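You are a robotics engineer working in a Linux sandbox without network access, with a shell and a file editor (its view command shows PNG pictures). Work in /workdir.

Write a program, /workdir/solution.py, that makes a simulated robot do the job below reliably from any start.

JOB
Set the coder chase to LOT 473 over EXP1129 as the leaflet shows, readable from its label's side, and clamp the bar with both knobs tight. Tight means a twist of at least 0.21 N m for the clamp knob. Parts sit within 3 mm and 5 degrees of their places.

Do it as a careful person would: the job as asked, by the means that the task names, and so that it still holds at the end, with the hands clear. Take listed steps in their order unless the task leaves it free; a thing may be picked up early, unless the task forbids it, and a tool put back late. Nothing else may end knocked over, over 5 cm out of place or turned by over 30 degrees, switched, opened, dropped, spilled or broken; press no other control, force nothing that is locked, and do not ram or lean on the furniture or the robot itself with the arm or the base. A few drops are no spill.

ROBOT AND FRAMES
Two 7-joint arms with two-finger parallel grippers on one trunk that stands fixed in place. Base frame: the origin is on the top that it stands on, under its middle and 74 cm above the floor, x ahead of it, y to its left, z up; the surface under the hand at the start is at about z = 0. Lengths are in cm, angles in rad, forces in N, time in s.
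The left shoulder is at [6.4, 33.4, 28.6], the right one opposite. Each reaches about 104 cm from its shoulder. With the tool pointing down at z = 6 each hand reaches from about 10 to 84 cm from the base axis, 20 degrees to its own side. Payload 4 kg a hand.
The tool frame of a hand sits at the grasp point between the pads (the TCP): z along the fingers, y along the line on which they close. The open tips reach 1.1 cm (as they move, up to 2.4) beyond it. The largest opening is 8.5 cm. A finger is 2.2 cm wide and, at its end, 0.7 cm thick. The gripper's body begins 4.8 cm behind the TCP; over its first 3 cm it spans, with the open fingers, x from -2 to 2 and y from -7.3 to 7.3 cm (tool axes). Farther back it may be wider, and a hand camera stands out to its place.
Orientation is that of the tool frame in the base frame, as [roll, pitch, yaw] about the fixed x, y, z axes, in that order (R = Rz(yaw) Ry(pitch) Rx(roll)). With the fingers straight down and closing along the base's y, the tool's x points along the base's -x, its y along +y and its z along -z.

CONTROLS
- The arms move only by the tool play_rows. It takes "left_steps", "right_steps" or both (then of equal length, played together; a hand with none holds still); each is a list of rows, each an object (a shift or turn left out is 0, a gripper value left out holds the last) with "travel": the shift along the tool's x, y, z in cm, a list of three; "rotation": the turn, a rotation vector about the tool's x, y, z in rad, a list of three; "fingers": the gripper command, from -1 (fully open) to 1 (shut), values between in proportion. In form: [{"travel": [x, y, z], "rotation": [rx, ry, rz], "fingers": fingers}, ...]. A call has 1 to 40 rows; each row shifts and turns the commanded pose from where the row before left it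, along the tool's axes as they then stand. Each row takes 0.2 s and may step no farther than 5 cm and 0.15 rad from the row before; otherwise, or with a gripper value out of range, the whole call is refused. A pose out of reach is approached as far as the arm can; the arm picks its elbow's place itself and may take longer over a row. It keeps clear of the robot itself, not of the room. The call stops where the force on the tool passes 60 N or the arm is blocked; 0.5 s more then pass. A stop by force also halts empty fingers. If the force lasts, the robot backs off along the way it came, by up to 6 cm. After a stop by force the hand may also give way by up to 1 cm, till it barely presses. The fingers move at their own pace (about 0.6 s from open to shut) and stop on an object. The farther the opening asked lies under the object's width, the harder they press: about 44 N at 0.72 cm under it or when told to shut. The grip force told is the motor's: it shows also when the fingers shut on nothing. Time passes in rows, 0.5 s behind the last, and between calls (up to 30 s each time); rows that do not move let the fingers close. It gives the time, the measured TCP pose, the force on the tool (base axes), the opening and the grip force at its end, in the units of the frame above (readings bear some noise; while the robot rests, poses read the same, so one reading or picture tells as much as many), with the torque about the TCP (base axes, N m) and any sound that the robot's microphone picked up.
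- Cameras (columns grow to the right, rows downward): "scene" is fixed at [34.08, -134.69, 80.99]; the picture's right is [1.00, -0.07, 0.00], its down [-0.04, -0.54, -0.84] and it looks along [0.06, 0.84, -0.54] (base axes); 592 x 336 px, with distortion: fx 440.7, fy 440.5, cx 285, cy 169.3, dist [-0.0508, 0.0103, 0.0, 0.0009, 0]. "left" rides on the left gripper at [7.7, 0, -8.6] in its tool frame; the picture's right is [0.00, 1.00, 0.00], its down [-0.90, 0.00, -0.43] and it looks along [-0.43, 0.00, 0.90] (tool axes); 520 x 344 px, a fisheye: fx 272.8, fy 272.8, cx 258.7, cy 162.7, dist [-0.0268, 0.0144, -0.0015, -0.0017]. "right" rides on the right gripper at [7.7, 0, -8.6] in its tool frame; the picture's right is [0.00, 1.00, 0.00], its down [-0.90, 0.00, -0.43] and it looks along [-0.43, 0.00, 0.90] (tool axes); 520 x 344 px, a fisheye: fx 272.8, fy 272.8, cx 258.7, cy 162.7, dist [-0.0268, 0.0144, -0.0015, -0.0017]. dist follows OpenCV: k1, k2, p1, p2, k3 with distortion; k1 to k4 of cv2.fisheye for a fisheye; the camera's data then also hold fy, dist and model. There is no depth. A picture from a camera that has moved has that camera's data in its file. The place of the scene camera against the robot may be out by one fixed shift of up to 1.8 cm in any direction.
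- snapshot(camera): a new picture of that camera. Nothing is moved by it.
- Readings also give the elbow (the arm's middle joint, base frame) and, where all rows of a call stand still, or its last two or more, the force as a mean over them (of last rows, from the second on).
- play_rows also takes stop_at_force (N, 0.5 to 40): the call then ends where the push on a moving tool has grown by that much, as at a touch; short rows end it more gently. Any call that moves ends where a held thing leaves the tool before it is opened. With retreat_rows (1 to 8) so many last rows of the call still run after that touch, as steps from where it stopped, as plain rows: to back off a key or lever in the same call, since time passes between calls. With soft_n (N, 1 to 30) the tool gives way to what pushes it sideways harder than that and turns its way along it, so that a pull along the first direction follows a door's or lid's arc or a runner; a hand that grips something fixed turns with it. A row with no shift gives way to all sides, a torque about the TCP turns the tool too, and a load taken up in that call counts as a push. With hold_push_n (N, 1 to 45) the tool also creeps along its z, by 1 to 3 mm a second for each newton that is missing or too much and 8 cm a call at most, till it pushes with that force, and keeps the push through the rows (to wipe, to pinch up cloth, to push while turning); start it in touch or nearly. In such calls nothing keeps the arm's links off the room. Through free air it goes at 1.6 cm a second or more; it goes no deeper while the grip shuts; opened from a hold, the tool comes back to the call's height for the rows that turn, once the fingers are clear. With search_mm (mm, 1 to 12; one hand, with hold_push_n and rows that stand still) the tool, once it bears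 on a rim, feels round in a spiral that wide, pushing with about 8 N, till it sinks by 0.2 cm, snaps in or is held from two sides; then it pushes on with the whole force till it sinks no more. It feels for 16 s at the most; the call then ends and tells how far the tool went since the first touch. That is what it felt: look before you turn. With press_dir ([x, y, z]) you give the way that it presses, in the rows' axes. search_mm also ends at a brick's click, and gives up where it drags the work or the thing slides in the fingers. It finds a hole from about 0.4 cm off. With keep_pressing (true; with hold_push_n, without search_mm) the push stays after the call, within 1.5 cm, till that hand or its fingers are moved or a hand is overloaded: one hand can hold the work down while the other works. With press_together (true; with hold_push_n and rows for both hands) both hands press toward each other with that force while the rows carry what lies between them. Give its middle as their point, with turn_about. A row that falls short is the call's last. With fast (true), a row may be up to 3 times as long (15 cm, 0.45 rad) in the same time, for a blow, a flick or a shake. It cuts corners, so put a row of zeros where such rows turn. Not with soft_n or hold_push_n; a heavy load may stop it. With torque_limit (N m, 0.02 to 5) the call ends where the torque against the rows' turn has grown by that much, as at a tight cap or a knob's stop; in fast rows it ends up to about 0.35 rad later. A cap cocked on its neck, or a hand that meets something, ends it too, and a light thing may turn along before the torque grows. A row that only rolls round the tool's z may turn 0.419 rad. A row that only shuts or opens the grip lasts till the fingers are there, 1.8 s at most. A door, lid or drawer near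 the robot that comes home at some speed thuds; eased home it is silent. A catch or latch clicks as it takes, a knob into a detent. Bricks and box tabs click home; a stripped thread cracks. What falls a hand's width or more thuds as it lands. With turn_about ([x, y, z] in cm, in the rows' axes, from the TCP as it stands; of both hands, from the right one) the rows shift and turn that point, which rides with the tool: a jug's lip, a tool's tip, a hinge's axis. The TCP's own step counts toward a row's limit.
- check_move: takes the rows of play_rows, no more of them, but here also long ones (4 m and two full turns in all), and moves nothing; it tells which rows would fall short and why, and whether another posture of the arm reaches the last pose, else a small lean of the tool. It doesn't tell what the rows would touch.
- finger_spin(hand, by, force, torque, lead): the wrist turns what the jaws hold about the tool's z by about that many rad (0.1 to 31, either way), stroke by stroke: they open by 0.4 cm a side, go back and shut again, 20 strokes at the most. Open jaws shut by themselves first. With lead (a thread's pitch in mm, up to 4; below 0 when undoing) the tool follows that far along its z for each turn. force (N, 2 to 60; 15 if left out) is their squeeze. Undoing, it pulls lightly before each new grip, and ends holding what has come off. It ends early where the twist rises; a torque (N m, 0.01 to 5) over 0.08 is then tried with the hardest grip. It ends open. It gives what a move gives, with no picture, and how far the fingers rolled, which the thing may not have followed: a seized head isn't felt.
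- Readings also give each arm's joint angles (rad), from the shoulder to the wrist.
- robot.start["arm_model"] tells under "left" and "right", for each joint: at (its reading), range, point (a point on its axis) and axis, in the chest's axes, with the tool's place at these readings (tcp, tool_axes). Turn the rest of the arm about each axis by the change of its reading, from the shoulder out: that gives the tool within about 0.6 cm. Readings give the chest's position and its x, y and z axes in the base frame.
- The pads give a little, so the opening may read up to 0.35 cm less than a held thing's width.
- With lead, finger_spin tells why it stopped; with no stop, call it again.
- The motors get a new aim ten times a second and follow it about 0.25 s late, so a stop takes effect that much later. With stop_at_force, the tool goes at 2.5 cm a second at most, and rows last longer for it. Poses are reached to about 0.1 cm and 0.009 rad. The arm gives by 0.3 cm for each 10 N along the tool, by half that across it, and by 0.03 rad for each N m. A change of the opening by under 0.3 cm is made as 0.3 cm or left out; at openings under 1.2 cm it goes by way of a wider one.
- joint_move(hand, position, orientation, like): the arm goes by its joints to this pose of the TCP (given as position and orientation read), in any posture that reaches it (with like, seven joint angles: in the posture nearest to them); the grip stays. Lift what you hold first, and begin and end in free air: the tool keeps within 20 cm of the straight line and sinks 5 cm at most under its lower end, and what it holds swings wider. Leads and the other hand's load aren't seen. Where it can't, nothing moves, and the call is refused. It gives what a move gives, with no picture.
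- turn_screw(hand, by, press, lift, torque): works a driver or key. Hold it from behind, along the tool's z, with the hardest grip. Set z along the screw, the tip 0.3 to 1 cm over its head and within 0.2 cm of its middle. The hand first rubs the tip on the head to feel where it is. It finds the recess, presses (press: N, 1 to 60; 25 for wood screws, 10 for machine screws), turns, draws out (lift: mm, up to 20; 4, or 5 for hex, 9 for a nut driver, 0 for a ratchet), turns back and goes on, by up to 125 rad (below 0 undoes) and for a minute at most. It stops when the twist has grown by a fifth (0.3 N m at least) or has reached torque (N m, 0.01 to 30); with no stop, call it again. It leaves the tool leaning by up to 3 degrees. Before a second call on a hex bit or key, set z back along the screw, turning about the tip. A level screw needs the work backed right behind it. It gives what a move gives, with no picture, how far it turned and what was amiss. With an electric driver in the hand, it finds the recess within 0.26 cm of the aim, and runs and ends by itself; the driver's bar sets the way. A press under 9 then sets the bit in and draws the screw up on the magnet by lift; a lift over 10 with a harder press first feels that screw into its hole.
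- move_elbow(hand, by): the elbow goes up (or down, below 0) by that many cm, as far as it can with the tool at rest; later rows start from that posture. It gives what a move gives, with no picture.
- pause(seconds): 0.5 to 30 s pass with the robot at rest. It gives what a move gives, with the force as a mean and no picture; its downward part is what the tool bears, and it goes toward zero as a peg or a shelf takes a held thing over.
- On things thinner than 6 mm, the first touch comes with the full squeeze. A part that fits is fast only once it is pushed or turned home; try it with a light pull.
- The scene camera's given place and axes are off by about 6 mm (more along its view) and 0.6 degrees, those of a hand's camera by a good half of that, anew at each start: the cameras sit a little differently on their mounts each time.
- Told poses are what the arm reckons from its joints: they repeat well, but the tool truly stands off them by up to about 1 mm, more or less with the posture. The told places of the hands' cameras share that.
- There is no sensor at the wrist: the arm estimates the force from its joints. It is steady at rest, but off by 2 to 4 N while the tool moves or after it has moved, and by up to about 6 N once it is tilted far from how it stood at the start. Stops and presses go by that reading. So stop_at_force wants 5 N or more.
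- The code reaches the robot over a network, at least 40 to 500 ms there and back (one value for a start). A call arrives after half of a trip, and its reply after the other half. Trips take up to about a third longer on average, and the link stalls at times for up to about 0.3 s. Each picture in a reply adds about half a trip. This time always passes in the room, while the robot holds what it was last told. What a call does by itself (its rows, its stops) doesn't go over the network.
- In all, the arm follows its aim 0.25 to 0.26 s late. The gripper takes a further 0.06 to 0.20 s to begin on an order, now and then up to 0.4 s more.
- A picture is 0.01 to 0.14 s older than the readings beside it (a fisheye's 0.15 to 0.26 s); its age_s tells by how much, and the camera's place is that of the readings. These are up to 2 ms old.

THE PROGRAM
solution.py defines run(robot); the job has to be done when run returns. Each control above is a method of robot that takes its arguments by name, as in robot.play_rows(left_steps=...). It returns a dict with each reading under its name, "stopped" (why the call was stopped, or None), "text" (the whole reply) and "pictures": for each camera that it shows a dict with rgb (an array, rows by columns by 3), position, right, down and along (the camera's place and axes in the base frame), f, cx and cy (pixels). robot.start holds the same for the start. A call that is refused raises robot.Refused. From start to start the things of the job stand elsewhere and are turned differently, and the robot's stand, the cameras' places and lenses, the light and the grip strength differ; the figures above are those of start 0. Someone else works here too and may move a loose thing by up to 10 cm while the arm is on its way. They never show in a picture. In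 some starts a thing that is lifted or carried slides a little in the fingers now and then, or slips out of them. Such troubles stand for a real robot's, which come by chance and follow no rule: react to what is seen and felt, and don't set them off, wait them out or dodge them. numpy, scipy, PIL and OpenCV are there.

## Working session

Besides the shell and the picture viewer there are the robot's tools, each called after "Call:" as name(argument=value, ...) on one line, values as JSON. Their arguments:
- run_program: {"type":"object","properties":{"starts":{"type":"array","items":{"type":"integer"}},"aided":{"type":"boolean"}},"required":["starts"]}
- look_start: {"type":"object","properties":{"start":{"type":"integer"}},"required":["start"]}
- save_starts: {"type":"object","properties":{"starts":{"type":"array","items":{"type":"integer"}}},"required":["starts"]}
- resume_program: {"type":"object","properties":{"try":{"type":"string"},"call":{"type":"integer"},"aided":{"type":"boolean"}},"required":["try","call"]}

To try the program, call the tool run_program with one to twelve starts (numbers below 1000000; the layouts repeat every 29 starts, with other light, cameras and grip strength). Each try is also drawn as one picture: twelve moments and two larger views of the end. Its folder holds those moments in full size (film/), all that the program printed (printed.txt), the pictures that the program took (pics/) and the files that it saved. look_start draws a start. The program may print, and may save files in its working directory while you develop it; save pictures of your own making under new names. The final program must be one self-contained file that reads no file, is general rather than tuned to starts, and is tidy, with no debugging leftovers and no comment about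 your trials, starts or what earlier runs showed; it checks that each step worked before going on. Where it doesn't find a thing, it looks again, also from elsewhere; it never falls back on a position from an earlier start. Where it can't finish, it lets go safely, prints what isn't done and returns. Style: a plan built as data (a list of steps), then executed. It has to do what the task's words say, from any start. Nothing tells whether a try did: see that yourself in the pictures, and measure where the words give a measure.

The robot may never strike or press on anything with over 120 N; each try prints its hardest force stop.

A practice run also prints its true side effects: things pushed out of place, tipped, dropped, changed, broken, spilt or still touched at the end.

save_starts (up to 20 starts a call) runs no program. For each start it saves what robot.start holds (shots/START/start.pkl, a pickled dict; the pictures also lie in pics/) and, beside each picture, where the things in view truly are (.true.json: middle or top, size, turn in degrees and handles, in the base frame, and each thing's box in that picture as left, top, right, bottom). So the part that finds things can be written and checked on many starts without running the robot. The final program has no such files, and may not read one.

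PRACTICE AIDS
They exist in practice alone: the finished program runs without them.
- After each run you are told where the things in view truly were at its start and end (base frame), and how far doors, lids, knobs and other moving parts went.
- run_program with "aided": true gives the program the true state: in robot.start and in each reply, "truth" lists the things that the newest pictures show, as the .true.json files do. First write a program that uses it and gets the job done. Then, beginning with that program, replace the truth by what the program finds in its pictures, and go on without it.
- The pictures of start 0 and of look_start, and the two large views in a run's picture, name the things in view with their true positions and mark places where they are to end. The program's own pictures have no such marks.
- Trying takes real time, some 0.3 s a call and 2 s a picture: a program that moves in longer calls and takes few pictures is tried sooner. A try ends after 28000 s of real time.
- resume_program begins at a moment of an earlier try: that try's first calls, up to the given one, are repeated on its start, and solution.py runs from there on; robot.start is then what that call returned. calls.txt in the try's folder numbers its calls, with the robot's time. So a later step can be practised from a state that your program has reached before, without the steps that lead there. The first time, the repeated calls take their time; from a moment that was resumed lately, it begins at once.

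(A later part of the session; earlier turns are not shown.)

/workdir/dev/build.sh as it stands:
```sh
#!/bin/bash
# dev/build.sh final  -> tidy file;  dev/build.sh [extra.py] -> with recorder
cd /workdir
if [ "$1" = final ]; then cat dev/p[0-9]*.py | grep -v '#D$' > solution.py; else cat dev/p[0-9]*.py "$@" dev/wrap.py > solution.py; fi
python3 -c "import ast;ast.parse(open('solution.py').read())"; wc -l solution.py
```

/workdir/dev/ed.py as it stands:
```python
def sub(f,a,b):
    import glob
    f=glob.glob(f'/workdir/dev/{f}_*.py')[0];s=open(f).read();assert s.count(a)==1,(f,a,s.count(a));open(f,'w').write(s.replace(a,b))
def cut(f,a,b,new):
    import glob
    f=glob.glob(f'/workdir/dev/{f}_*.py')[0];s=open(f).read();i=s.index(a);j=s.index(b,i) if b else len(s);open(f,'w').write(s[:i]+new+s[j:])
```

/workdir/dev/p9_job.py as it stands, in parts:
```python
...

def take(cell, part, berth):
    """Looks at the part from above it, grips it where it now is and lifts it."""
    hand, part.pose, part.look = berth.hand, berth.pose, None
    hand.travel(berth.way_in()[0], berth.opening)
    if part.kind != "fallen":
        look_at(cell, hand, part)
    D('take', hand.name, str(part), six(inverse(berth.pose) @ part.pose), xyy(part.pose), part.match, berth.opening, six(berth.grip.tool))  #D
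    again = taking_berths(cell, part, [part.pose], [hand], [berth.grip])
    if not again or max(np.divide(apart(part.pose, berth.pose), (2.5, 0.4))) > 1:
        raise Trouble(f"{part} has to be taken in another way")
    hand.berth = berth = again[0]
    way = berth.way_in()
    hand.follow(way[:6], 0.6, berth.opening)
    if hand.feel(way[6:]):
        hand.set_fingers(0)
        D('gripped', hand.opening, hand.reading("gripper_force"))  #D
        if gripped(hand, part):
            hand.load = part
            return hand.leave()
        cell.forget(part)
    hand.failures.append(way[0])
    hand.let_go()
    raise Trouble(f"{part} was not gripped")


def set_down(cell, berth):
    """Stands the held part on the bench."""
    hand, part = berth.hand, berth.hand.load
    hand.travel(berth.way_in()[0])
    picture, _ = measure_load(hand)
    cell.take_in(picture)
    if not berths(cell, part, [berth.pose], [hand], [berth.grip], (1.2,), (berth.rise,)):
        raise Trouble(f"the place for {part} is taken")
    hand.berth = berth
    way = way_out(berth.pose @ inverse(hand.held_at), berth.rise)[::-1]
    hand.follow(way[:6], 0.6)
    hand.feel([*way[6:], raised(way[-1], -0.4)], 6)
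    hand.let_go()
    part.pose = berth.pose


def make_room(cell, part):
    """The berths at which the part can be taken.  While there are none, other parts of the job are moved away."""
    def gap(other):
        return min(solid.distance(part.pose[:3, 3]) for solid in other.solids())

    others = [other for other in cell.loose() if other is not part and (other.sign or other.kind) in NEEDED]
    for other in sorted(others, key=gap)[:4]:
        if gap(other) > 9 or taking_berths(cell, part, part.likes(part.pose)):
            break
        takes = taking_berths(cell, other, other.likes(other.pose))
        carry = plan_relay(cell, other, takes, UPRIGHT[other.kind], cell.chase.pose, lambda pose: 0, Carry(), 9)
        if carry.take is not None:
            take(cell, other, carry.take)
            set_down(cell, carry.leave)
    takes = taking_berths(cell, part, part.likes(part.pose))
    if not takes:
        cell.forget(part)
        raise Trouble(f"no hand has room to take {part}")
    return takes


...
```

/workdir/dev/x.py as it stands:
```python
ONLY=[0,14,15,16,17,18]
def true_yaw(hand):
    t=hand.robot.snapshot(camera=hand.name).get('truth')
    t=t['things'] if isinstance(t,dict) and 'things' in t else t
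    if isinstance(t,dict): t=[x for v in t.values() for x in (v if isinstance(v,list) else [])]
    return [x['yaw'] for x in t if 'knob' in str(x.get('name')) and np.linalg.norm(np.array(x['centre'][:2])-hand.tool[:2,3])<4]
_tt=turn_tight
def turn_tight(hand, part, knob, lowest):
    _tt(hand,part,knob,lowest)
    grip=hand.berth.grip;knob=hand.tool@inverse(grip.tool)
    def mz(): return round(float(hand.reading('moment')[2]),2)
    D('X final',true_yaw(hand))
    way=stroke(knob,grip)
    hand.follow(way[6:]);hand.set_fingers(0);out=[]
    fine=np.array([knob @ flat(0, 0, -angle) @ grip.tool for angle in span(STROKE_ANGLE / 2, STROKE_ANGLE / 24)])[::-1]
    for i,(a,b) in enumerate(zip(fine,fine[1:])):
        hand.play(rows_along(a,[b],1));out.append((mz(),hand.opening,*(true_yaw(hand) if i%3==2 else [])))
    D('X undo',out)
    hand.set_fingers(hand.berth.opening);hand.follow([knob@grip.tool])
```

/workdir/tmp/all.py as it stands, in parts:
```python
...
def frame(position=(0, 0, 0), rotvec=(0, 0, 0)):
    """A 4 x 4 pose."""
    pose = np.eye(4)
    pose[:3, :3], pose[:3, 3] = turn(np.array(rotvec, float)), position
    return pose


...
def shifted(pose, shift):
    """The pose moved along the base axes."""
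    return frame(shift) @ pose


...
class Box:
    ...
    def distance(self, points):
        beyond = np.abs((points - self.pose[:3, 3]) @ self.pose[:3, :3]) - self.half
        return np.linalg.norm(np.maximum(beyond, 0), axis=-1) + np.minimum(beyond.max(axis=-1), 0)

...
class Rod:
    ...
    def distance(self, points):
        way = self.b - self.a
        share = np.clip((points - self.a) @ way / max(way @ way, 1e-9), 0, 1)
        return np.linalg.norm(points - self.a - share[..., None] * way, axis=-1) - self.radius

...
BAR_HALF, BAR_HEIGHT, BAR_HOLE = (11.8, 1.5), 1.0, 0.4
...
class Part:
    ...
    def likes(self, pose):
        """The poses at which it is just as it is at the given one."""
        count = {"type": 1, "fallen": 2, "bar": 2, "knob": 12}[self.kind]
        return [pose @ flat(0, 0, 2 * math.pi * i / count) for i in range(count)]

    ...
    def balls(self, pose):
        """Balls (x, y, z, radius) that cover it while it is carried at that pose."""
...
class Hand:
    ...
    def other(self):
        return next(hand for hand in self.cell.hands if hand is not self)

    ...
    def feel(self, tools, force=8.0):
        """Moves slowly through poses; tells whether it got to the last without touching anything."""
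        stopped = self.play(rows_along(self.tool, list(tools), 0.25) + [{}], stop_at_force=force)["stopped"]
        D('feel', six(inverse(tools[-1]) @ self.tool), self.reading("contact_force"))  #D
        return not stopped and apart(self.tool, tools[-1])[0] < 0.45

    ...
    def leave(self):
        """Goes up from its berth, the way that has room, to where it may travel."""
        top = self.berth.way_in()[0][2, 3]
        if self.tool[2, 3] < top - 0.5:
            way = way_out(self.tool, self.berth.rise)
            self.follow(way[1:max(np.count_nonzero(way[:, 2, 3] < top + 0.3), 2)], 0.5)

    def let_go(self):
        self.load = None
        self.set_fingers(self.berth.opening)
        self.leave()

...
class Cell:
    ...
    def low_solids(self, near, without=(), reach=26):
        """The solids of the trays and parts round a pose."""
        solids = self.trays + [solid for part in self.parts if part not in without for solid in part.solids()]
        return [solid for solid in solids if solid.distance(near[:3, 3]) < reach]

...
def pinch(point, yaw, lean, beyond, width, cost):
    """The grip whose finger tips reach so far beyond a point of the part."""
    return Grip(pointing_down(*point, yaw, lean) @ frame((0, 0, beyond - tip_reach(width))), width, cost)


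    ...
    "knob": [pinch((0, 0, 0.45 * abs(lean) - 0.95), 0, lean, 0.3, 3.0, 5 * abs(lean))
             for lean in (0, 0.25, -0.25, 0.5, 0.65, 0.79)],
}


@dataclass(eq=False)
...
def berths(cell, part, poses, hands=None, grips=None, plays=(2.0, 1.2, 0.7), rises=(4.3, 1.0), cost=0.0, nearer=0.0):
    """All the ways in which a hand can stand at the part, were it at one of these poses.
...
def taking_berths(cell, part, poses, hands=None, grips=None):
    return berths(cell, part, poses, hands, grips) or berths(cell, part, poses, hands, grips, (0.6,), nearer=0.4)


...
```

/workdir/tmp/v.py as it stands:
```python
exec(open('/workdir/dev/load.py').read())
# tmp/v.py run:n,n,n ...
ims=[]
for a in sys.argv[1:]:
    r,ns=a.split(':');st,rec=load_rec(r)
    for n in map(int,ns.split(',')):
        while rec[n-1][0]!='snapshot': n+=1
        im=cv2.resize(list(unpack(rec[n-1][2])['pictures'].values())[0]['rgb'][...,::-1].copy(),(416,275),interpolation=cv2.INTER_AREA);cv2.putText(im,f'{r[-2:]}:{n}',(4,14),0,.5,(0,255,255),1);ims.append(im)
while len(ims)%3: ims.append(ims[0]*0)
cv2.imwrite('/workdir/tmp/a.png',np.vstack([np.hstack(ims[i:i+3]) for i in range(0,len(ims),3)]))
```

Call:
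run_program(starts=[130,135,141,139], aided=true)

```text
start 130: the program ran to its end; ended at 1010 s after 588 calls; force stops 0; side effects: none; picture: runs/045_start130/film.png
truly, at the start (base frame, cm): coder chase middle [28.5, -32.7, 3.4], turned -105.0 degrees; letter l type block middle [40.7, -45.1, 1.9], turned 126.0 degrees; letter o type block middle [27.7, -5.2, 1.9], turned 59.0 degrees; letter t type block middle [67.0, -55.7, 1.9], turned -79.0 degrees; four type block middle [1.8, -16.7, 1.9], turned -91.0 degrees; seven type block middle [49.5, -15.5, 1.9], turned -30.0 degrees; three type block middle [33.4, -1.6, 1.9], turned 89.0 degrees; letter e type block middle [65.0, -27.6, 1.9], turned 88.0 degrees; letter x type block middle [10.3, -17.0, 1.9], turned 5.0 degrees; letter p type block middle [52.5, -60.7, 1.9], turned -84.0 degrees; one type block middle [31.7, 3.8, 1.9], turned 148.0 degrees; one type block middle [54.9, -30.9, 1.9], turned -93.0 degrees; two type block middle [25.2, 9.5, 1.9], turned 126.0 degrees; nine type block middle [32.3, -52.7, 1.9], turned -74.0 degrees; clamp bar middle [43.0, -19.1, 0.5], turned 135.0 degrees; clamp knob middle [40.3, -6.3, 1.0], turned 173.0 degrees
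truly, at the end (base frame, cm): coder chase middle [28.4, -32.7, 3.4], turned -105.0 degrees; letter l type block middle [40.7, -45.1, 1.9], turned 126.0 degrees; letter o type block middle [27.7, -5.2, 1.9], turned 59.0 degrees; four type block middle [1.8, -16.7, 1.9], turned -91.0 degrees; seven type block middle [49.5, -15.5, 1.9], turned -30.0 degrees; three type block middle [33.4, -1.6, 1.9], turned 89.0 degrees; letter e type block middle [65.0, -27.6, 1.9], turned 88.0 degrees; letter x type block middle [10.3, -17.0, 1.9], turned 5.0 degrees; letter p type block middle [52.5, -60.7, 1.9], turned -84.0 degrees; one type block middle [31.7, 3.8, 1.9], turned 148.0 degrees; one type block middle [54.9, -30.9, 1.9], turned -93.0 degrees; two type block middle [25.2, 9.5, 1.9], turned 126.0 degrees; nine type block middle [32.3, -52.7, 1.9], turned -74.0 degrees; clamp bar middle [28.4, -32.7, 4.7], turned -105.0 degrees; clamp knob middle [31.1, -22.8, 6.2], turned -178.0 degrees; clamp knob middle [25.8, -42.5, 6.2], turned 26.0 degrees
The chase is set and clamped.

start 135: the program ran to its end; ended at 911 s after 567 calls; force stops 0; side effects: none; picture: runs/045_start135/film.png
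truly, at the start (base frame, cm): coder chase middle [37.1, -23.4, 3.4], turned -48.0 degrees; letter l type block middle [36.0, -35.0, 1.9], turned 55.0 degrees; letter o type block middle [6.0, -12.4, 1.9], turned -119.0 degrees; letter t type block middle [67.8, -38.1, 1.9], turned -35.0 degrees; four type block middle [28.6, 0.2, 1.9], turned 149.0 degrees; seven type block middle [49.7, -59.5, 1.9], turned -109.0 degrees; three type block middle [10.3, 3.0, 1.9], turned 111.0 degrees; letter e type block middle [37.3, -58.0, 1.9], turned -90.0 degrees; letter x type block middle [43.6, -9.2, 1.9], turned -150.0 degrees; letter p type block middle [60.0, -38.0, 1.9], turned -80.0 degrees; one type block middle [18.4, -30.7, 1.9], turned -134.0 degrees; one type block middle [68.7, -27.4, 1.9], turned -164.0 degrees; two type block middle [9.5, -18.7, 1.9], turned 154.0 degrees; nine type block middle [55.4, -34.7, 1.9], turned 57.0 degrees; clamp bar middle [42.6, -16.0, 0.5], turned 134.0 degrees; clamp knob middle [56.7, -29.4, 1.0], turned -54.0 degrees
truly, at the end (base frame, cm): coder chase middle [37.1, -23.4, 3.4], turned -48.0 degrees; letter l type block middle [36.0, -35.0, 1.9], turned 55.0 degrees; letter o type block middle [6.0, -12.4, 1.9], turned -119.0 degrees; letter t type block middle [67.8, -38.1, 1.9], turned -35.0 degrees; four type block middle [28.6, 0.2, 1.9], turned 149.0 degrees; seven type block middle [49.7, -59.5, 1.9], turned -109.0 degrees; three type block middle [10.3, 3.0, 1.9], turned 111.0 degrees; letter e type block middle [37.3, -58.0, 1.9], turned -90.0 degrees; letter x type block middle [43.6, -9.2, 1.9], turned -150.0 degrees; letter p type block middle [60.0, -38.0, 1.9], turned -80.0 degrees; one type block middle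 [18.4, -30.7, 1.9], turned -134.0 degrees; one type block middle [68.7, -27.4, 1.9], turned -164.0 degrees; two type block middle [9.5, -18.7, 1.9], turned 154.0 degrees; nine type block middle [55.4, -34.7, 1.9], turned 57.0 degrees; clamp bar middle [37.2, -23.4, 4.7], turned 133.0 degrees; clamp knob middle [44.0, -30.9, 6.2], turned -13.0 degrees
The chase is set and clamped.

start 141: the program ran to its end; ended at 250 s after 96 calls; force stops 0; side effects: none; picture: runs/045_start141/film.png
truly, at the start (base frame, cm): coder chase middle [32.9, -26.1, 3.4], turned -45.0 degrees; letter l type block middle [67.3, -40.9, 1.9], turned -32.0 degrees; letter o type block middle [27.4, 9.4, 1.9], turned -57.0 degrees; letter t type block middle [58.0, -59.2, 1.9], turned -111.0 degrees; four type block middle [20.8, -28.7, 1.9], turned 163.0 degrees; seven type block middle [65.5, -31.6, 1.9], turned 43.0 degrees; three type block middle [34.5, -42.4, 1.9], turned 175.0 degrees; letter e type block middle [49.9, -15.6, 1.9], turned 43.0 degrees; letter x type block middle [33.0, -9.0, 1.9], turned -145.0 degrees; letter p type block middle [58.2, -26.5, 1.9], turned -51.0 degrees; one type block middle [27.8, 3.5, 1.9], turned -129.0 degrees; one type block middle [33.1, -51.2, 1.9], turned -172.0 degrees; two type block middle [3.4, -17.8, 1.9], turned -95.0 degrees; nine type block middle [68.4, -56.0, 1.9], turned 5.0 degrees; clamp bar middle [43.6, -19.6, 0.5], turned -45.0 degrees; clamp knob middle [28.2, -3.4, 1.0], turned 175.0 degrees
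truly, at the end (base frame, cm): coder chase middle [32.9, -26.1, 3.4], turned -45.0 degrees; letter l type block middle [67.3, -40.9, 1.9], turned -32.0 degrees; letter o type block middle [27.4, 9.4, 1.9], turned -57.0 degrees; letter t type block middle [58.0, -59.2, 1.9], turned -111.0 degrees; four type block middle [20.8, -28.7, 1.9], turned 163.0 degrees; seven type block middle [65.5, -31.6, 1.9], turned 43.0 degrees; three type block middle [34.5, -42.4, 1.9], turned 175.0 degrees; letter e type block middle [49.9, -15.6, 1.9], turned 43.0 degrees; letter x type block middle [33.0, -9.0, 1.9], turned -145.0 degrees; letter p type block middle [58.2, -26.5, 1.9], turned -51.0 degrees; one type block middle [27.8, 3.5, 1.9], turned -129.0 degrees; one type block middle [33.1, -51.2, 1.9], turned -172.0 degrees; two type block middle [3.4, -17.8, 1.9], turned -95.0 degrees; nine type block middle [68.4, -56.0, 1.9], turned 5.0 degrees; clamp bar middle [43.0, -24.8, 0.5], turned -44.0 degrees; clamp knob middle [28.2, -3.4, 1.0], turned 175.0 degrees
lay the bar over the studs: the bar slipped out of the fingers
lay the bar over the studs: the bar was not gripped
lay the bar over the studs: the bar is not where it was
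lay the bar over the studs: no hand has room to take the bar
lay the bar over the studs: no hand has room to take the bar
lay the bar over the studs: no hand has room to take the bar
lay the bar over the studs: no hand has room to take the bar
lay the bar over the studs: no hand has room to take the bar
Not done: lay the bar over the studs; put a knob on the left stud; put a knob on the right stud; tighten the left knob; tighten the right knob; clear the hands

start 139: the program ran to its end; ended at 1105 s after 590 calls; force stops 0; side effects: none; picture: runs/045_start139/film.png
truly, at the start (base frame, cm): coder chase middle [36.0, -24.6, 3.4], turned -43.0 degrees; letter l type block middle [28.9, -52.5, 1.9], turned -141.0 degrees; letter o type block middle [33.6, 7.2, 1.9], turned -101.0 degrees; letter t type block middle [65.9, -45.3, 1.9], turned -164.0 degrees; four type block middle [29.5, -1.5, 1.9], turned 52.0 degrees; seven type block middle [23.3, -31.7, 1.9], turned 137.0 degrees; three type block middle [42.6, -11.4, 1.9], turned 59.0 degrees; letter e type block middle [63.8, -32.2, 1.9], turned 50.0 degrees; letter x type block middle [32.2, -7.0, 1.9], turned -34.0 degrees; letter p type block middle [54.0, -32.1, 1.9], turned -108.0 degrees; one type block middle [20.6, 2.3, 1.9], turned -151.0 degrees; one type block middle [51.5, -17.8, 1.9], turned 106.0 degrees; two type block middle [11.0, -19.7, 1.9], turned -84.0 degrees; nine type block middle [26.2, -28.3, 1.9], turned -135.0 degrees; clamp bar middle [43.1, -19.1, 0.5], turned -45.0 degrees; clamp knob middle [23.6, -39.0, 1.0], turned 32.0 degrees
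truly, at the end (base frame, cm): coder chase middle [36.0, -24.6, 3.4], turned -44.0 degrees; letter l type block middle [28.9, -52.5, 1.9], turned -141.0 degrees; letter t type block middle [65.9, -45.3, 1.9], turned -164.0 degrees; four type block middle [29.5, -1.5, 1.9], turned 52.0 degrees; seven type block middle [23.3, -31.7, 1.9], turned 137.0 degrees; three type block middle [42.6, -11.4, 1.9], turned 59.0 degrees; letter e type block middle [63.8, -32.2, 1.9], turned 50.0 degrees; letter x type block middle [32.2, -7.0, 1.9], turned -34.0 degrees; letter p type block middle [54.0, -32.1, 1.9], turned -108.0 degrees; one type block middle [20.6, 2.3, 1.9], turned -151.0 degrees; one type block middle [51.5, -17.8, 1.9], turned 106.0 degrees; two type block middle [11.0, -19.7, 1.9], turned -84.0 degrees; nine type block middle [26.2, -28.3, 1.9], turned -135.0 degrees; clamp bar middle [36.0, -24.6, 4.7], turned -44.0 degrees; clamp knob middle [28.6, -17.6, 6.2], turned 99.0 degrees; clamp knob middle [43.4, -31.7, 6.2], turned -153.0 degrees
The chase is set and clamped.
```

```bash
cd /workdir; for s in 130 135 139; do echo "== $s"; grep -E '^X|===== 1[78]|^twists|^stroke 1' runs/045_start$s/log.txt | sed 's/np.float64//g' | cut -c1-520; done; sed -n '/===== 14/,$p' runs/045_start141/log.txt | grep -v -E 'joint_move|on chase' | cut -c1-200 | head -70
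```

```text
== 130
===== 17 tighten the left knob 326.5 call 134
stroke 1 2.96 -0.41 -0.09 [-1.4, -1.3, 1.0] [0.012, -0.043, 0.021] [0.001, -0.045, 0.031] -82.105
twists [0.06, 0.41, 0.41, 0.31, 0.3, 0.18, 0.14, 0.49] -0.09 19.7
X final [131.0]
X undo [(-0.26, 3.08), (-0.15, 3.08), (-0.2, 3.08, 131.0), (-0.16, 3.04), (-0.15, 3.04), (-0.12, 3.0, 131.0), (-0.35, 2.96), (-0.51, 2.96), (-0.43, 2.96, 136.0), (-0.22, 2.96), (-0.14, 2.96), (-0.27, 2.96, 145.0), (-0.11, 2.96), (-0.03, 2.96), (-0.12, 2.96, 154.0), (-0.14, 2.96), (-0.17, 2.96), (-0.04, 2.96, 163.0), (-0.11, 2.96), (-0.08, 2.96), (-0.06, 2.96, 172.0), (-0.07, 2.96), (-0.01, 2.96), (-0.02, 2.96, -179.0)]
===== 18 tighten the right knob 664.8 call 357
twists [0.27, 0.06, 0.14, -0.05, 0.29, 0.23, 0.25, 0.01, -0.01, 0.32] 0.01 19.6
X final [-43.0]
X undo [(-0.38, 2.96), (-0.36, 2.96), (-0.11, 2.96), (-0.19, 2.96), (-0.21, 2.96), (-0.21, 2.96, -28.0), (-0.22, 2.96), (-0.05, 2.96), (-0.04, 2.96, -19.0), (-0.09, 2.96), (-0.07, 2.96), (-0.08, 2.96, -10.0), (-0.01, 2.96), (-0.13, 2.96), (-0.03, 2.96, -1.0), (-0.01, 2.96), (-0.18, 2.96), (-0.03, 2.96, 8.0), (-0.04, 2.96), (-0.01, 2.96), (-0.03, 2.96, 17.0), (0.0, 2.96), (0.01, 2.96), (-0.02, 2.96, 26.0)]
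== 135
===== 17 tighten the left knob 282.4 call 138
stroke 1 2.97 -0.1 0.17 [0.1, 1.4, 3.0] [0.039, 0.014, 0.03] [0.001, -0.024, 0.02] -54.087
twists [0.4, 0.66] 0.14 41.7
X final []
X undo [(-0.5, 3.08), (-0.39, 3.08), (-0.29, 3.08), (-0.25, 3.08), (-0.11, 3.08), (-0.09, 3.08), (0.06, 3.08), (0.05, 3.08), (0.07, 3.08), (0.12, 3.08), (0.14, 3.08), (0.13, 3.08), (0.03, 3.08), (0.11, 3.08), (0.06, 3.08), (0.05, 3.08), (0.11, 3.08), (0.12, 3.08), (0.26, 3.08), (0.16, 3.08), (0.13, 3.08), (0.13, 3.08), (0.19, 3.08), (0.13, 3.08)]
===== 18 tighten the right knob 595.6 call 348
stroke 1 2.97 -0.17 0.24 [-0.6, -0.8, 2.7] [-0.041, 0.014, 0.047] [-0.019, 0.01, 0.037] -41.196
twists [0.46, 0.32, 0.13, 0.43, 0.8] 0.18 43.6
X final [-80.0]
X undo [(-0.16, 2.97), (-0.44, 2.97), (-0.45, 2.97, -77.0), (-0.4, 2.97), (-0.19, 2.97), (-0.24, 2.97, -68.0), (-0.24, 2.97), (-0.02, 2.97), (-0.16, 2.97, -59.0), (0.01, 2.97), (0.16, 2.97), (0.13, 2.97, -50.0), (0.11, 2.97), (0.16, 2.97), (0.1, 2.97, -41.0), (0.07, 2.97), (0.04, 2.97), (0.06, 2.97, -32.0), (0.09, 2.97), (0.05, 2.97), (0.11, 2.97, -22.0), (0.13, 2.97), (0.09, 2.97), (0.07, 2.97, -13.0)]
== 139
===== 17 tighten the left knob 272.6 call 114
twists [0.15, 0.3, 0.26, 0.09, -0.04, -0.18, 0.27, 0.25, 0.04, -0.1] -0.03 21.2
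twists [0.01, 0.37, 0.28, 0.2, 0.15, -0.12, 0.28, 0.2, 0.2, 0.13] -0.03 20.3
twists [-0.04, 0.34, 0.21, 0.14, 0.07, -0.07, 0.32, 0.21, 0.04, 0.01] -0.03 20.5
X final [54.0]
X undo [(-0.24, 3.08), (-0.08, 3.08), (-0.18, 3.08, 55.0), (-0.11, 3.08), (0.0, 3.08), (0.04, 3.05, 55.0), (0.0, 3.05), (0.05, 3.0), (-0.25, 2.97, 55.0), (-0.31, 2.97), (-0.39, 2.97), (-0.15, 2.97, 62.0), (-0.13, 2.97), (-0.17, 2.97), (-0.12, 2.97, 71.0), (-0.09, 2.97), (-0.19, 2.97), (-0.12, 2.97, 80.0), (-0.19, 2.97), (-0.12, 2.97), (-0.06, 2.97, 90.0), (0.0, 2.97), (0.0, 2.97), (0.04, 2.97, 99.0)]
===== 18 tighten the right knob 710.2 call 368
stroke 1 2.97 -0.34 -0.07 [2.2, -0.3, 0.5] [0.028, -0.027, 0.029] [0.038, -0.029, 0.029] -27.617
twists [0.11, 0.09, 0.37, 0.36, 0.26, 0.25, 0.13, -0.06, 0.34, 0.29] -0.06 20.9
X final [147.0]
X undo [(-0.16, 3.05), (0.0, 3.0), (-0.14, 2.97, 147.0), (-0.33, 2.97), (-0.44, 2.97), (-0.29, 2.97, 152.0), (-0.17, 2.97), (-0.02, 2.97), (-0.15, 2.97, 161.0), (-0.17, 2.97), (-0.04, 2.97), (-0.05, 2.97, 171.0), (0.01, 2.97), (-0.03, 2.97), (0.06, 2.97), (-0.02, 2.97), (0.01, 2.97), (-0.09, 2.97, -171.0), (-0.01, 2.97), (0.03, 2.97), (-0.03, 2.97), (-0.02, 2.97), (-0.05, 2.97), (-0.05, 2.97)]
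===== 14 lay the bar over the studs 105.6 call 40
# 43 snap right
# 45 snap right
# 48 snap right
# 50 snap right
mount right [-0.122, 0.07, 0.373, -0.105, -0.009, 0.2] [32.993, -26.124, 2.701, -0.002, 0.063, -45.242] 0.891
# 54 snap right
  bar met [0.528, 1.0, 0.75]
  fit bar  1.0
take right the bar [0.052, 0.077, 0.0, 0.0, 0.0, -0.947] [43.591, -19.481, 1.0, -44.947] 0.0 5.0 [1.8, 0.0, 1.662, 180.0, 0.0, 0.0]
feel [-0.027, -0.076, -0.068, -0.206, -0.115, 0.144] [-1.6, 1.3, 1.1]
gripped 2.96 24.7
# 59 snap right
  bar met [0.487, 0.945, 0.688]
  fit bar  0.945
held [-0.077, 0.028, 0.001, 0.222, -0.032, -0.034] False
# 61 play_rows {} stopped in row 4 (right hand): the held thing left the tool 161.6
forget the bar [43.583, -19.433, 8.159, -45.126]
TROUBLE the bar slipped out of the fingers
# 66 snap right
bar [43.993, -19.624, 1.0, 136.0] 139.198
# 68 snap right
  bar met [0.541, 1.0, 0.75]
  fit bar  1.0
take right the bar [-0.28, 0.041, 0.0, 0.0, 0.0, -0.122] [43.821, -19.4, 1.0, -44.122] 0.0 5.0 [1.8, 0.0, 1.662, 180.0, 0.0, 0.0]
# 71 play_rows {'stop_at_force': 8.0} stopped in row 8 (right hand): the force on the tool changed by as much as was asked 183.8
feel [0.033, -0.092, -0.408, 0.206, -0.114, 0.283] [-1.1, 2.0, 1.3]
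TROUBLE the bar was not gripped
# 78 snap right
forget the bar [43.821, -19.4, 1.0, 135.878]
forget the bar [43.821, -19.4, 1.0, 135.878]
TROUBLE the bar is not where it was
# 81 snap right
bar [42.993, -24.624, 1.0, 134.0] 118.34
forget the bar [42.993, -24.624, 1.0, 134.0]
TROUBLE no hand has room to take the bar
# 84 snap right
bar [42.993, -24.624, 1.0, 134.0] 124.1
forget the bar [42.993, -24.624, 1.0, 134.0]
TROUBLE no hand has room to take the bar
# 87 snap right
bar [42.993, -24.624, 1.0, 134.0] 122.848
forget the bar [42.993, -24.624, 1.0, 134.0]
TROUBLE no hand has room to take the bar
# 90 snap right
bar [42.993, -24.624, 1.0, 134.0] 122.432
forget the bar [42.993, -24.624, 1.0, 134.0]
TROUBLE no hand has room to take the bar
# 93 snap right
bar [42.993, -24.624, 1.0, 134.0] 122.013
forget the bar [42.993, -24.624, 1.0, 134.0]
TROUBLE no hand has room to take the bar
real 284 cpu 58
```

View /workdir/runs/045_start141/film.png

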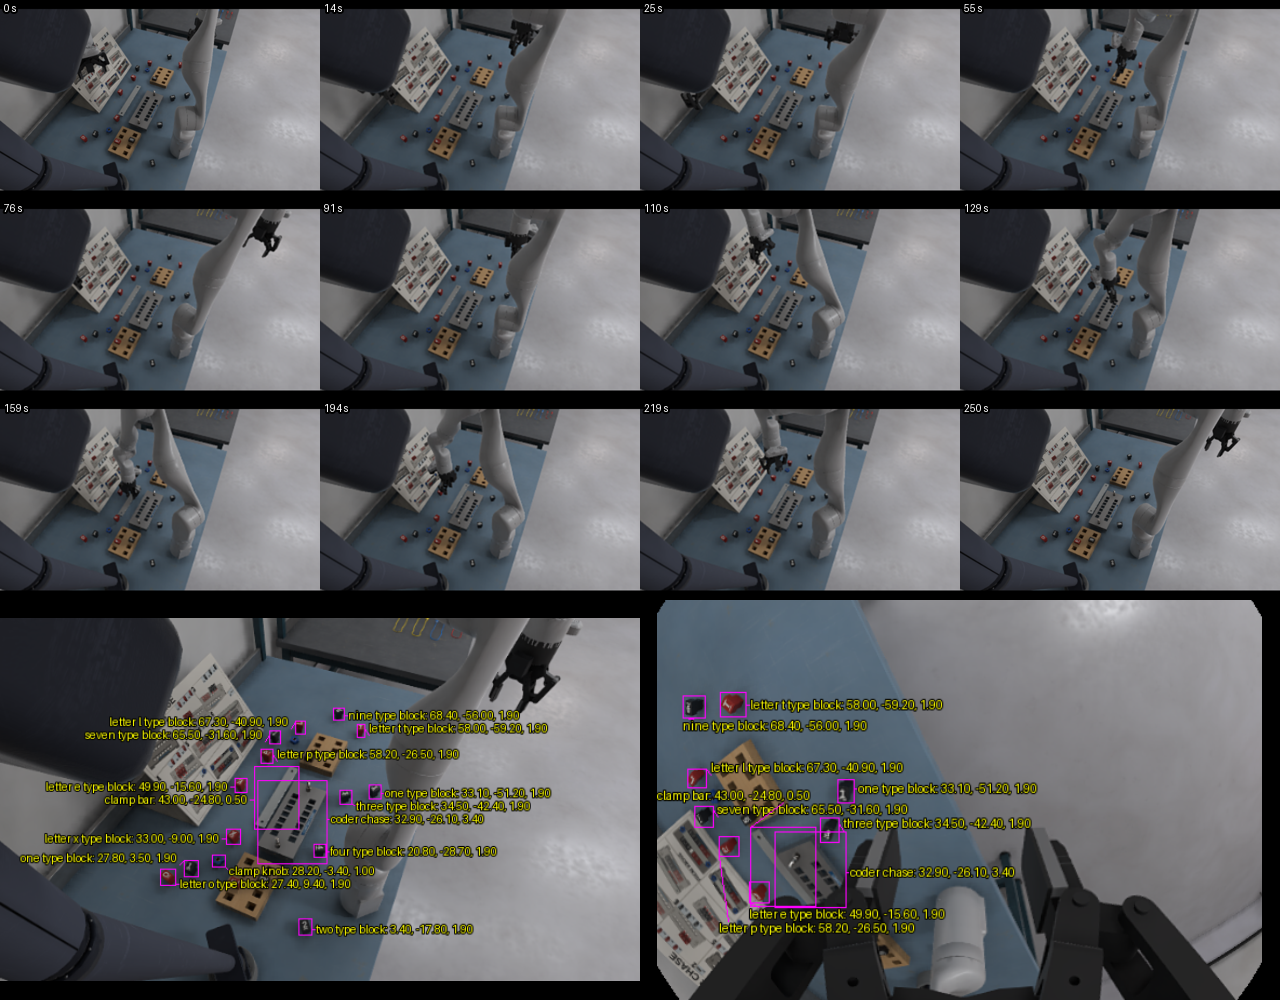

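```bash
cd /workdir; grep -n -A42 'def tip_reach' dev/p2_arm.py | head -80; grep -h -E 'TROUBLE.*bar' runs/0[2-4]*/log.txt | sort | uniq -c; grep -l -E 'TROUBLE.*bar' runs/0[1-4]*/log.txt; python3 tmp/v.py 045_start141:78,81,84
```

```text
14:def tip_reach(opening):
15-    """How far the finger tips stand beyond the TCP: they swing forward as they close."""
16-    return math.sqrt(5.712 ** 2 - (min(opening, FULL_OPENING) / 2 - 0.49) ** 2) - 3.24
17-
18-
19-def hand_balls(opening):
20-    """Balls (x, y, z, radius) in the tool's axes that cover the hand."""
21-    tip, half, balls = tip_reach(opening), opening / 2, []
22-    for side in (-1, 1):
23-        balls += [(x, side * (half + 0.35), tip - back, 0.4) for x in (-0.75, 0, 0.75) for back in (0.4, 1.1)]
24-        balls += [(x, side * (half + 0.6), tip - 2.3, 0.8) for x in (-0.45, 0.45)]
25-        balls += [(0, side * (half + 1.2), tip - 4.6, 1.7), (0, side * (0.55 * half + 3.0), -5.5, 2.0)]
26-    return np.vstack([balls, PALM])
27-
28-
29-def finger_boxes(tool, opening):
30-    """What the fingers and their links cover in the hand's own pictures."""
31-    tip, half, boxes = tip_reach(opening), opening / 2, [box(tool, (-2.2, -4.5, -9), (2.2, 4.5, -4.6))]
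32-    for side in (-1, 1):
33-        for width, inner, outer, near, far in ((1.2, -0.05, 0.9, 0.1, -1.5), (1.2, -0.05, 1.5, -1.5, -3.9),
34-                                               (2.0, -0.2, 3.6, -3.4, -9)):
35-            low, high = sorted((side * (half + inner), side * (half + outer)))
36-            boxes.append(box(tool, (-width, low, tip + far), (width, high, tip + near)))
37-    return boxes
38-
39-
40-class Arm:
41-    """The links and joints of one arm."""
42-
43-    def __init__(self, name, start):
44-        model = start["arm_model"][name]
45-        points, axes = np.array(model["point"]), np.array(model["axis"])
46-        tcp = np.array(model["tcp"])
47-        for j, angle in enumerate(model["at"]):
48-            back = turn(-axes[j] / np.linalg.norm(axes[j]) * angle)
49-            points[j + 1:] = (points[j + 1:] - points[j]) @ back.T + points[j]
50-            axes[j + 1:] = axes[j + 1:] @ back.T
51-            tcp = back @ (tcp - points[j]) + points[j]
52-        self.name = name
53-        self.signs = np.sign(axes.sum(axis=1))
54-        self.limits = np.array(model["range"])
55-        self.shoulder = np.array([*points[0, :2], points[1, 2]]) + start["chest position"]
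56-        self.upper, self.fore = points[3, 2] - points[1, 2], points[5, 2] - points[3, 2]
     13 TROUBLE no hand has room to take the bar
      1 TROUBLE the bar does not go into its place
      2 TROUBLE the bar does not lie on the type
      2 TROUBLE the bar has slid too far in the fingers
      7 TROUBLE the bar is not in sight
      1 TROUBLE the bar is not where it was
      1 TROUBLE the bar slipped out of the fingers
      2 TROUBLE the bar was not gripped
runs/029_start64/log.txt
runs/029_start68/log.txt
runs/030_start80/log.txt
runs/033_start80/log.txt
runs/036_start116/log.txt
runs/036_start120/log.txt
runs/045_start141/log.txt
```

View /workdir/tmp/a.png

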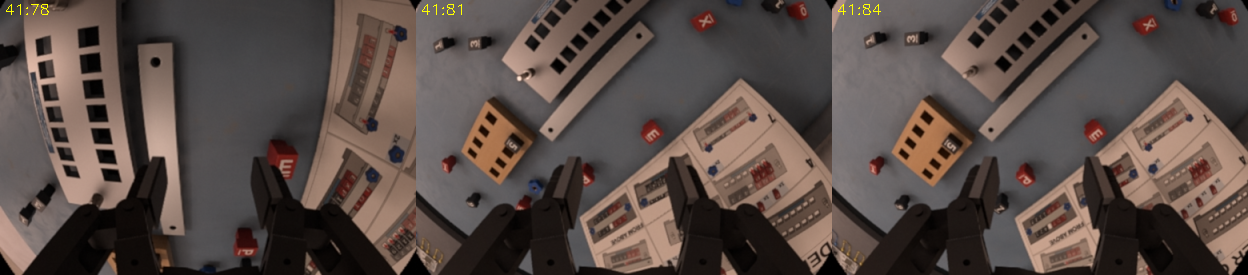

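```bash
cd /workdir; for r in 029_start64 029_start68 030_start80 036_start116 036_start120; do echo "== $r"; sed -n '/===== 14/,/===== 15/p' runs/$r/log.txt | grep -E 'TROUBLE|^take|^bar |forget' | cut -c1-150 | head -9; done; echo; echo "which step had the shove (first 'not gripped/not where/another way' per run)"; for f in runs/03[46]*/printed.txt runs/041*/printed.txt; do grep -m1 -E 'not gripped|not where it was' $f; done | cut -d: -f1 | sort | uniq -c; cat runs/03[46]*/printed.txt runs/041*/printed.txt | grep slipped | sort | uniq -c; ls -d runs/03[46]* runs/041* | wc -l
```

```text
== 029_start64
take right the bar [-0.462, -0.414, 0.0, 0.0, 0.0, 1.94] [40.619, -19.045, 1.0, 135.94] 0.0 3.6 [4.139, 0.0, 1.776, 179.101, 0.0, 17.97]
forget the bar [35.682, -26.556, 5.22, 134.755]
TROUBLE the bar does not lie on the type
bar [11.0, -50.0, 1.0, 136.0] 56.868
bar [15.5, -54.5, 1.0, 134.0] 55.491
bar [13.5, -52.5, 1.0, 134.0] 55.807
bar [13.5, -52.5, 1.0, 134.0] 55.807
bar [40.0, -80.0, 1.0, 134.0] 50.657
bar [38.5, -78.0, 1.0, 134.0] 51.705
== 029_start68
take left the bar [-0.028, 0.094, 0.0, 0.0, 0.0, 0.276] [40.051, -17.416, 1.0, -47.724] 0.0 5.0 [1.8, 0.0, 1.662, 180.0, 0.0, 0.0]
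TROUBLE the bar has slid too far in the fingers
take left the bar [-0.029, 0.051, 0.0, 0.0, 0.0, -0.133] [38.016, -13.943, 1.0, -45.133] 0.0 5.0 [1.8, 0.0, 1.662, 180.0, 0.0, 0.0]
TROUBLE the bar has slid too far in the fingers
take left the bar [0.035, 0.112, 0.0, 0.0, 0.0, 0.101] [38.104, -13.946, 1.0, -44.899] 0.0 5.0 [1.8, 0.0, 1.662, 180.0, 0.0, 0.0]
== 030_start80
TROUBLE no hand has room to take the bar
TROUBLE no hand has room to take the bar
TROUBLE no hand has room to take the bar
TROUBLE no hand has room to take the bar
TROUBLE no hand has room to take the bar
TROUBLE no hand has room to take the bar
TROUBLE no hand has room to take the bar
TROUBLE no hand has room to take the bar
== 036_start116
take right the bar [0.328, 0.147, 0.0, 0.0, 0.0, -0.127] [52.682, -20.332, 1.0, 127.873] 0.0 5.0 [1.8, 0.0, 1.662, 180.0, 0.0, 0.0]
TROUBLE the bar does not lie on the type
take right the bar [-0.136, 0.037, 0.0, -0.0, 0.0, -0.28] [39.869, -25.779, 6.286, -35.024] 0.0 5.0 [1.8, 0.0, 1.662, 180.0, 0.0, 0.0]
== 036_start120
take right the bar [0.093, -0.386, 0.0, 0.0, 0.0, -0.495] [42.213, -18.665, 1.0, 133.505] 0.0 5.0 [1.8, 0.0, 1.662, 180.0, 0.0, 0.0]
forget the bar [42.213, -18.665, 1.0, 133.505]
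TROUBLE the bar was not gripped
bar [47.527, -24.399, 1.0, 132.0] 127.889
take right the bar [0.31, -0.0, 0.0, 0.0, 0.0, 1.338] [47.734, -24.63, 1.0, -46.662] 0.0 5.0 [1.8, 0.0, 1.662, 180.0, 0.0, 0.0]

which step had the shove (first 'not gripped/not where/another way' per run)
      1 lay the bar over the studs
      1 set 1 in line 2
      1 set 2 in line 2
      2 set 3 in line 1
      4 set 4 in line 1
      1 set 9 in line 2
      1 set E in line 2
      1 set L in line 1
      1 set O in line 1
      2 set P in line 2
      2 set T in line 1
      1 set X in line 2
      1 put a knob on the left stud: the knob slipped out of the fingers
      1 set 2 in line 2: the type 2 slipped out of the fingers
      1 set 4 in line 1: the fallen block slipped out of the fingers
      1 set 4 in line 1: the type 4 slipped out of the fingers
      2 set E in line 2: the type E slipped out of the fingers
      1 set P in line 2: the type P slipped out of the fingers
32
```

```bash
cd /workdir; cat > tmp/e.py <<'E'
exec(open('/workdir/dev/ed.py').read())
sub('p9','''def take(cell, part, berth):
    """Looks at the part from above it, grips it where it now is and lifts it."""''','''def grasp(cell, part, berth):
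    """Looks at the part from above it and grips it where it now is."""''')
sub('p9','''            hand.load = part
            return hand.leave()
''','''            hand.load = part
            return
''')
sub('p9','''def set_down(cell, berth):''','''def take(cell, part, berth):
    grasp(cell, part, berth)
    berth.hand.leave()


def set_down(cell, berth):''')
sub('p9','''def make_room(cell, part):
    """The berths at which the part can be taken.  While there are none, other parts of the job are moved away."""
    def gap(other):
        return min(solid.distance(part.pose[:3, 3]) for solid in other.solids())

''','''def slide_clear(cell, bar):
    """Grips the bar by an end and slides it sideways to where the fingers get round its middle, if that can be done."""
    solids = cell.low_solids(bar.pose, [bar]) + cell.fixtures
    for berth, shift in itertools.product(taking_berths(cell, bar, bar.likes(bar.pose), None, BAR_END_GRIPS), (2, -2)):
        hand, pose = berth.hand, berth.pose @ frame((0, shift, 0))
        if (min(solid.distance(bar.balls(pose)[:, :3]).min() for solid in solids) > 1.4
                and berths(cell, bar, [pose], [hand], [berth.grip]) and berths(cell, bar, bar.likes(pose))):
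            grasp(cell, bar, berth)
            hand.feel([shifted(hand.tool, (pose - berth.pose)[:3, 3])], 15)
            return hand.let_go()


def make_room(cell, part):
    """The berths at which the part can be taken.  While there are none, other parts of the job are moved away."""
    def gap(other):
        return min(solid.distance(part.pose[:3, 3]) for solid in other.solids())

    if part.kind == "bar" and not taking_berths(cell, part, part.likes(part.pose)):
        slide_clear(cell, part)
''')
sub('p8','''             for lean in (0, 0.25, -0.25, 0.5, 0.65, 0.79)],
}
''','''             for lean in (0, 0.25, -0.25, 0.5, 0.65, 0.79)],
}
BAR_END_GRIPS = [pinch((x, 0, -0.5), 0, 0, 0.22, 2 * BAR_HALF[1], abs(x) / 4) for x in (-11.5, -9.5, -7, 7, 9.5, 11.5)]
''')
E
python3 tmp/e.py; echo "RESUME=('045_start141',14);ONLY=[14]
_lay=lay_bar
def lay_bar(cell):
    if not _N[0]:
        cell.forget(next(p for p in cell.parts if p.kind=='bar'))
    _lay(cell)
PLAN[14]=(PLAN[14][0],lay_bar)" > dev/x.py; dev/build.sh dev/x.py; sed -n 76,84p runs/045_start141/calls.txt
```

```text
2359 solution.py
76 193.9 s joint_move
77 199.3 s joint_move
78 199.7 s snapshot
79 203.2 s play_rows
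80 206.9 s joint_move
81 207.3 s snapshot
82 212.3 s play_rows
83 213.9 s joint_move
84 214.3 s snapshot
```

Call:
resume_program(try="045_start141", call=80)

```text
start 141: the program ran to its end; ended at 336 s after 70 calls; force stops 0; side effects: none; picture: runs/046_start141/film.png
truly, at the start (base frame, cm): coder chase middle [32.9, -26.1, 3.4], turned -45.0 degrees; letter l type block middle [67.3, -40.9, 1.9], turned -32.0 degrees; letter o type block middle [27.4, 9.4, 1.9], turned -57.0 degrees; letter t type block middle [58.0, -59.2, 1.9], turned -111.0 degrees; four type block middle [20.8, -28.7, 1.9], turned 163.0 degrees; seven type block middle [65.5, -31.6, 1.9], turned 43.0 degrees; three type block middle [34.5, -42.4, 1.9], turned 175.0 degrees; letter e type block middle [49.9, -15.6, 1.9], turned 43.0 degrees; letter x type block middle [33.0, -9.0, 1.9], turned -145.0 degrees; letter p type block middle [58.2, -26.5, 1.9], turned -51.0 degrees; one type block middle [27.8, 3.5, 1.9], turned -129.0 degrees; one type block middle [33.1, -51.2, 1.9], turned -172.0 degrees; two type block middle [3.4, -17.8, 1.9], turned -95.0 degrees; nine type block middle [68.4, -56.0, 1.9], turned 5.0 degrees; clamp bar middle [43.6, -19.6, 0.5], turned -45.0 degrees; clamp knob middle [28.2, -3.4, 1.0], turned 175.0 degrees
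truly, at the end (base frame, cm): coder chase middle [32.9, -26.1, 3.4], turned -45.0 degrees; letter l type block middle [67.3, -40.9, 1.9], turned -32.0 degrees; letter o type block middle [27.4, 9.4, 1.9], turned -57.0 degrees; letter t type block middle [58.0, -59.2, 1.9], turned -111.0 degrees; four type block middle [20.8, -28.7, 1.9], turned 163.0 degrees; three type block middle [34.5, -42.4, 1.9], turned 175.0 degrees; letter e type block middle [49.9, -15.6, 1.9], turned 43.0 degrees; letter x type block middle [33.0, -9.0, 1.9], turned -145.0 degrees; letter p type block middle [58.2, -26.5, 1.9], turned -51.0 degrees; one type block middle [27.8, 3.5, 1.9], turned -129.0 degrees; one type block middle [33.1, -51.2, 1.9], turned -172.0 degrees; two type block middle [3.4, -17.8, 1.9], turned -95.0 degrees; nine type block middle [68.4, -56.0, 1.9], turned 5.0 degrees; clamp bar middle [33.0, -26.1, 5.7], turned -45.0 degrees; clamp knob middle [28.2, -3.4, 1.0], turned 175.0 degrees; clamp knob middle [62.5, -37.4, 1.0], turned -132.0 degrees
lay the bar over the studs: the bar does not lie on the type
lay the bar over the studs: the bar was not gripped
lay the bar over the studs: the bar does not lie on the type
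lay the bar over the studs: the bar was not gripped
The chase is set and clamped.
```

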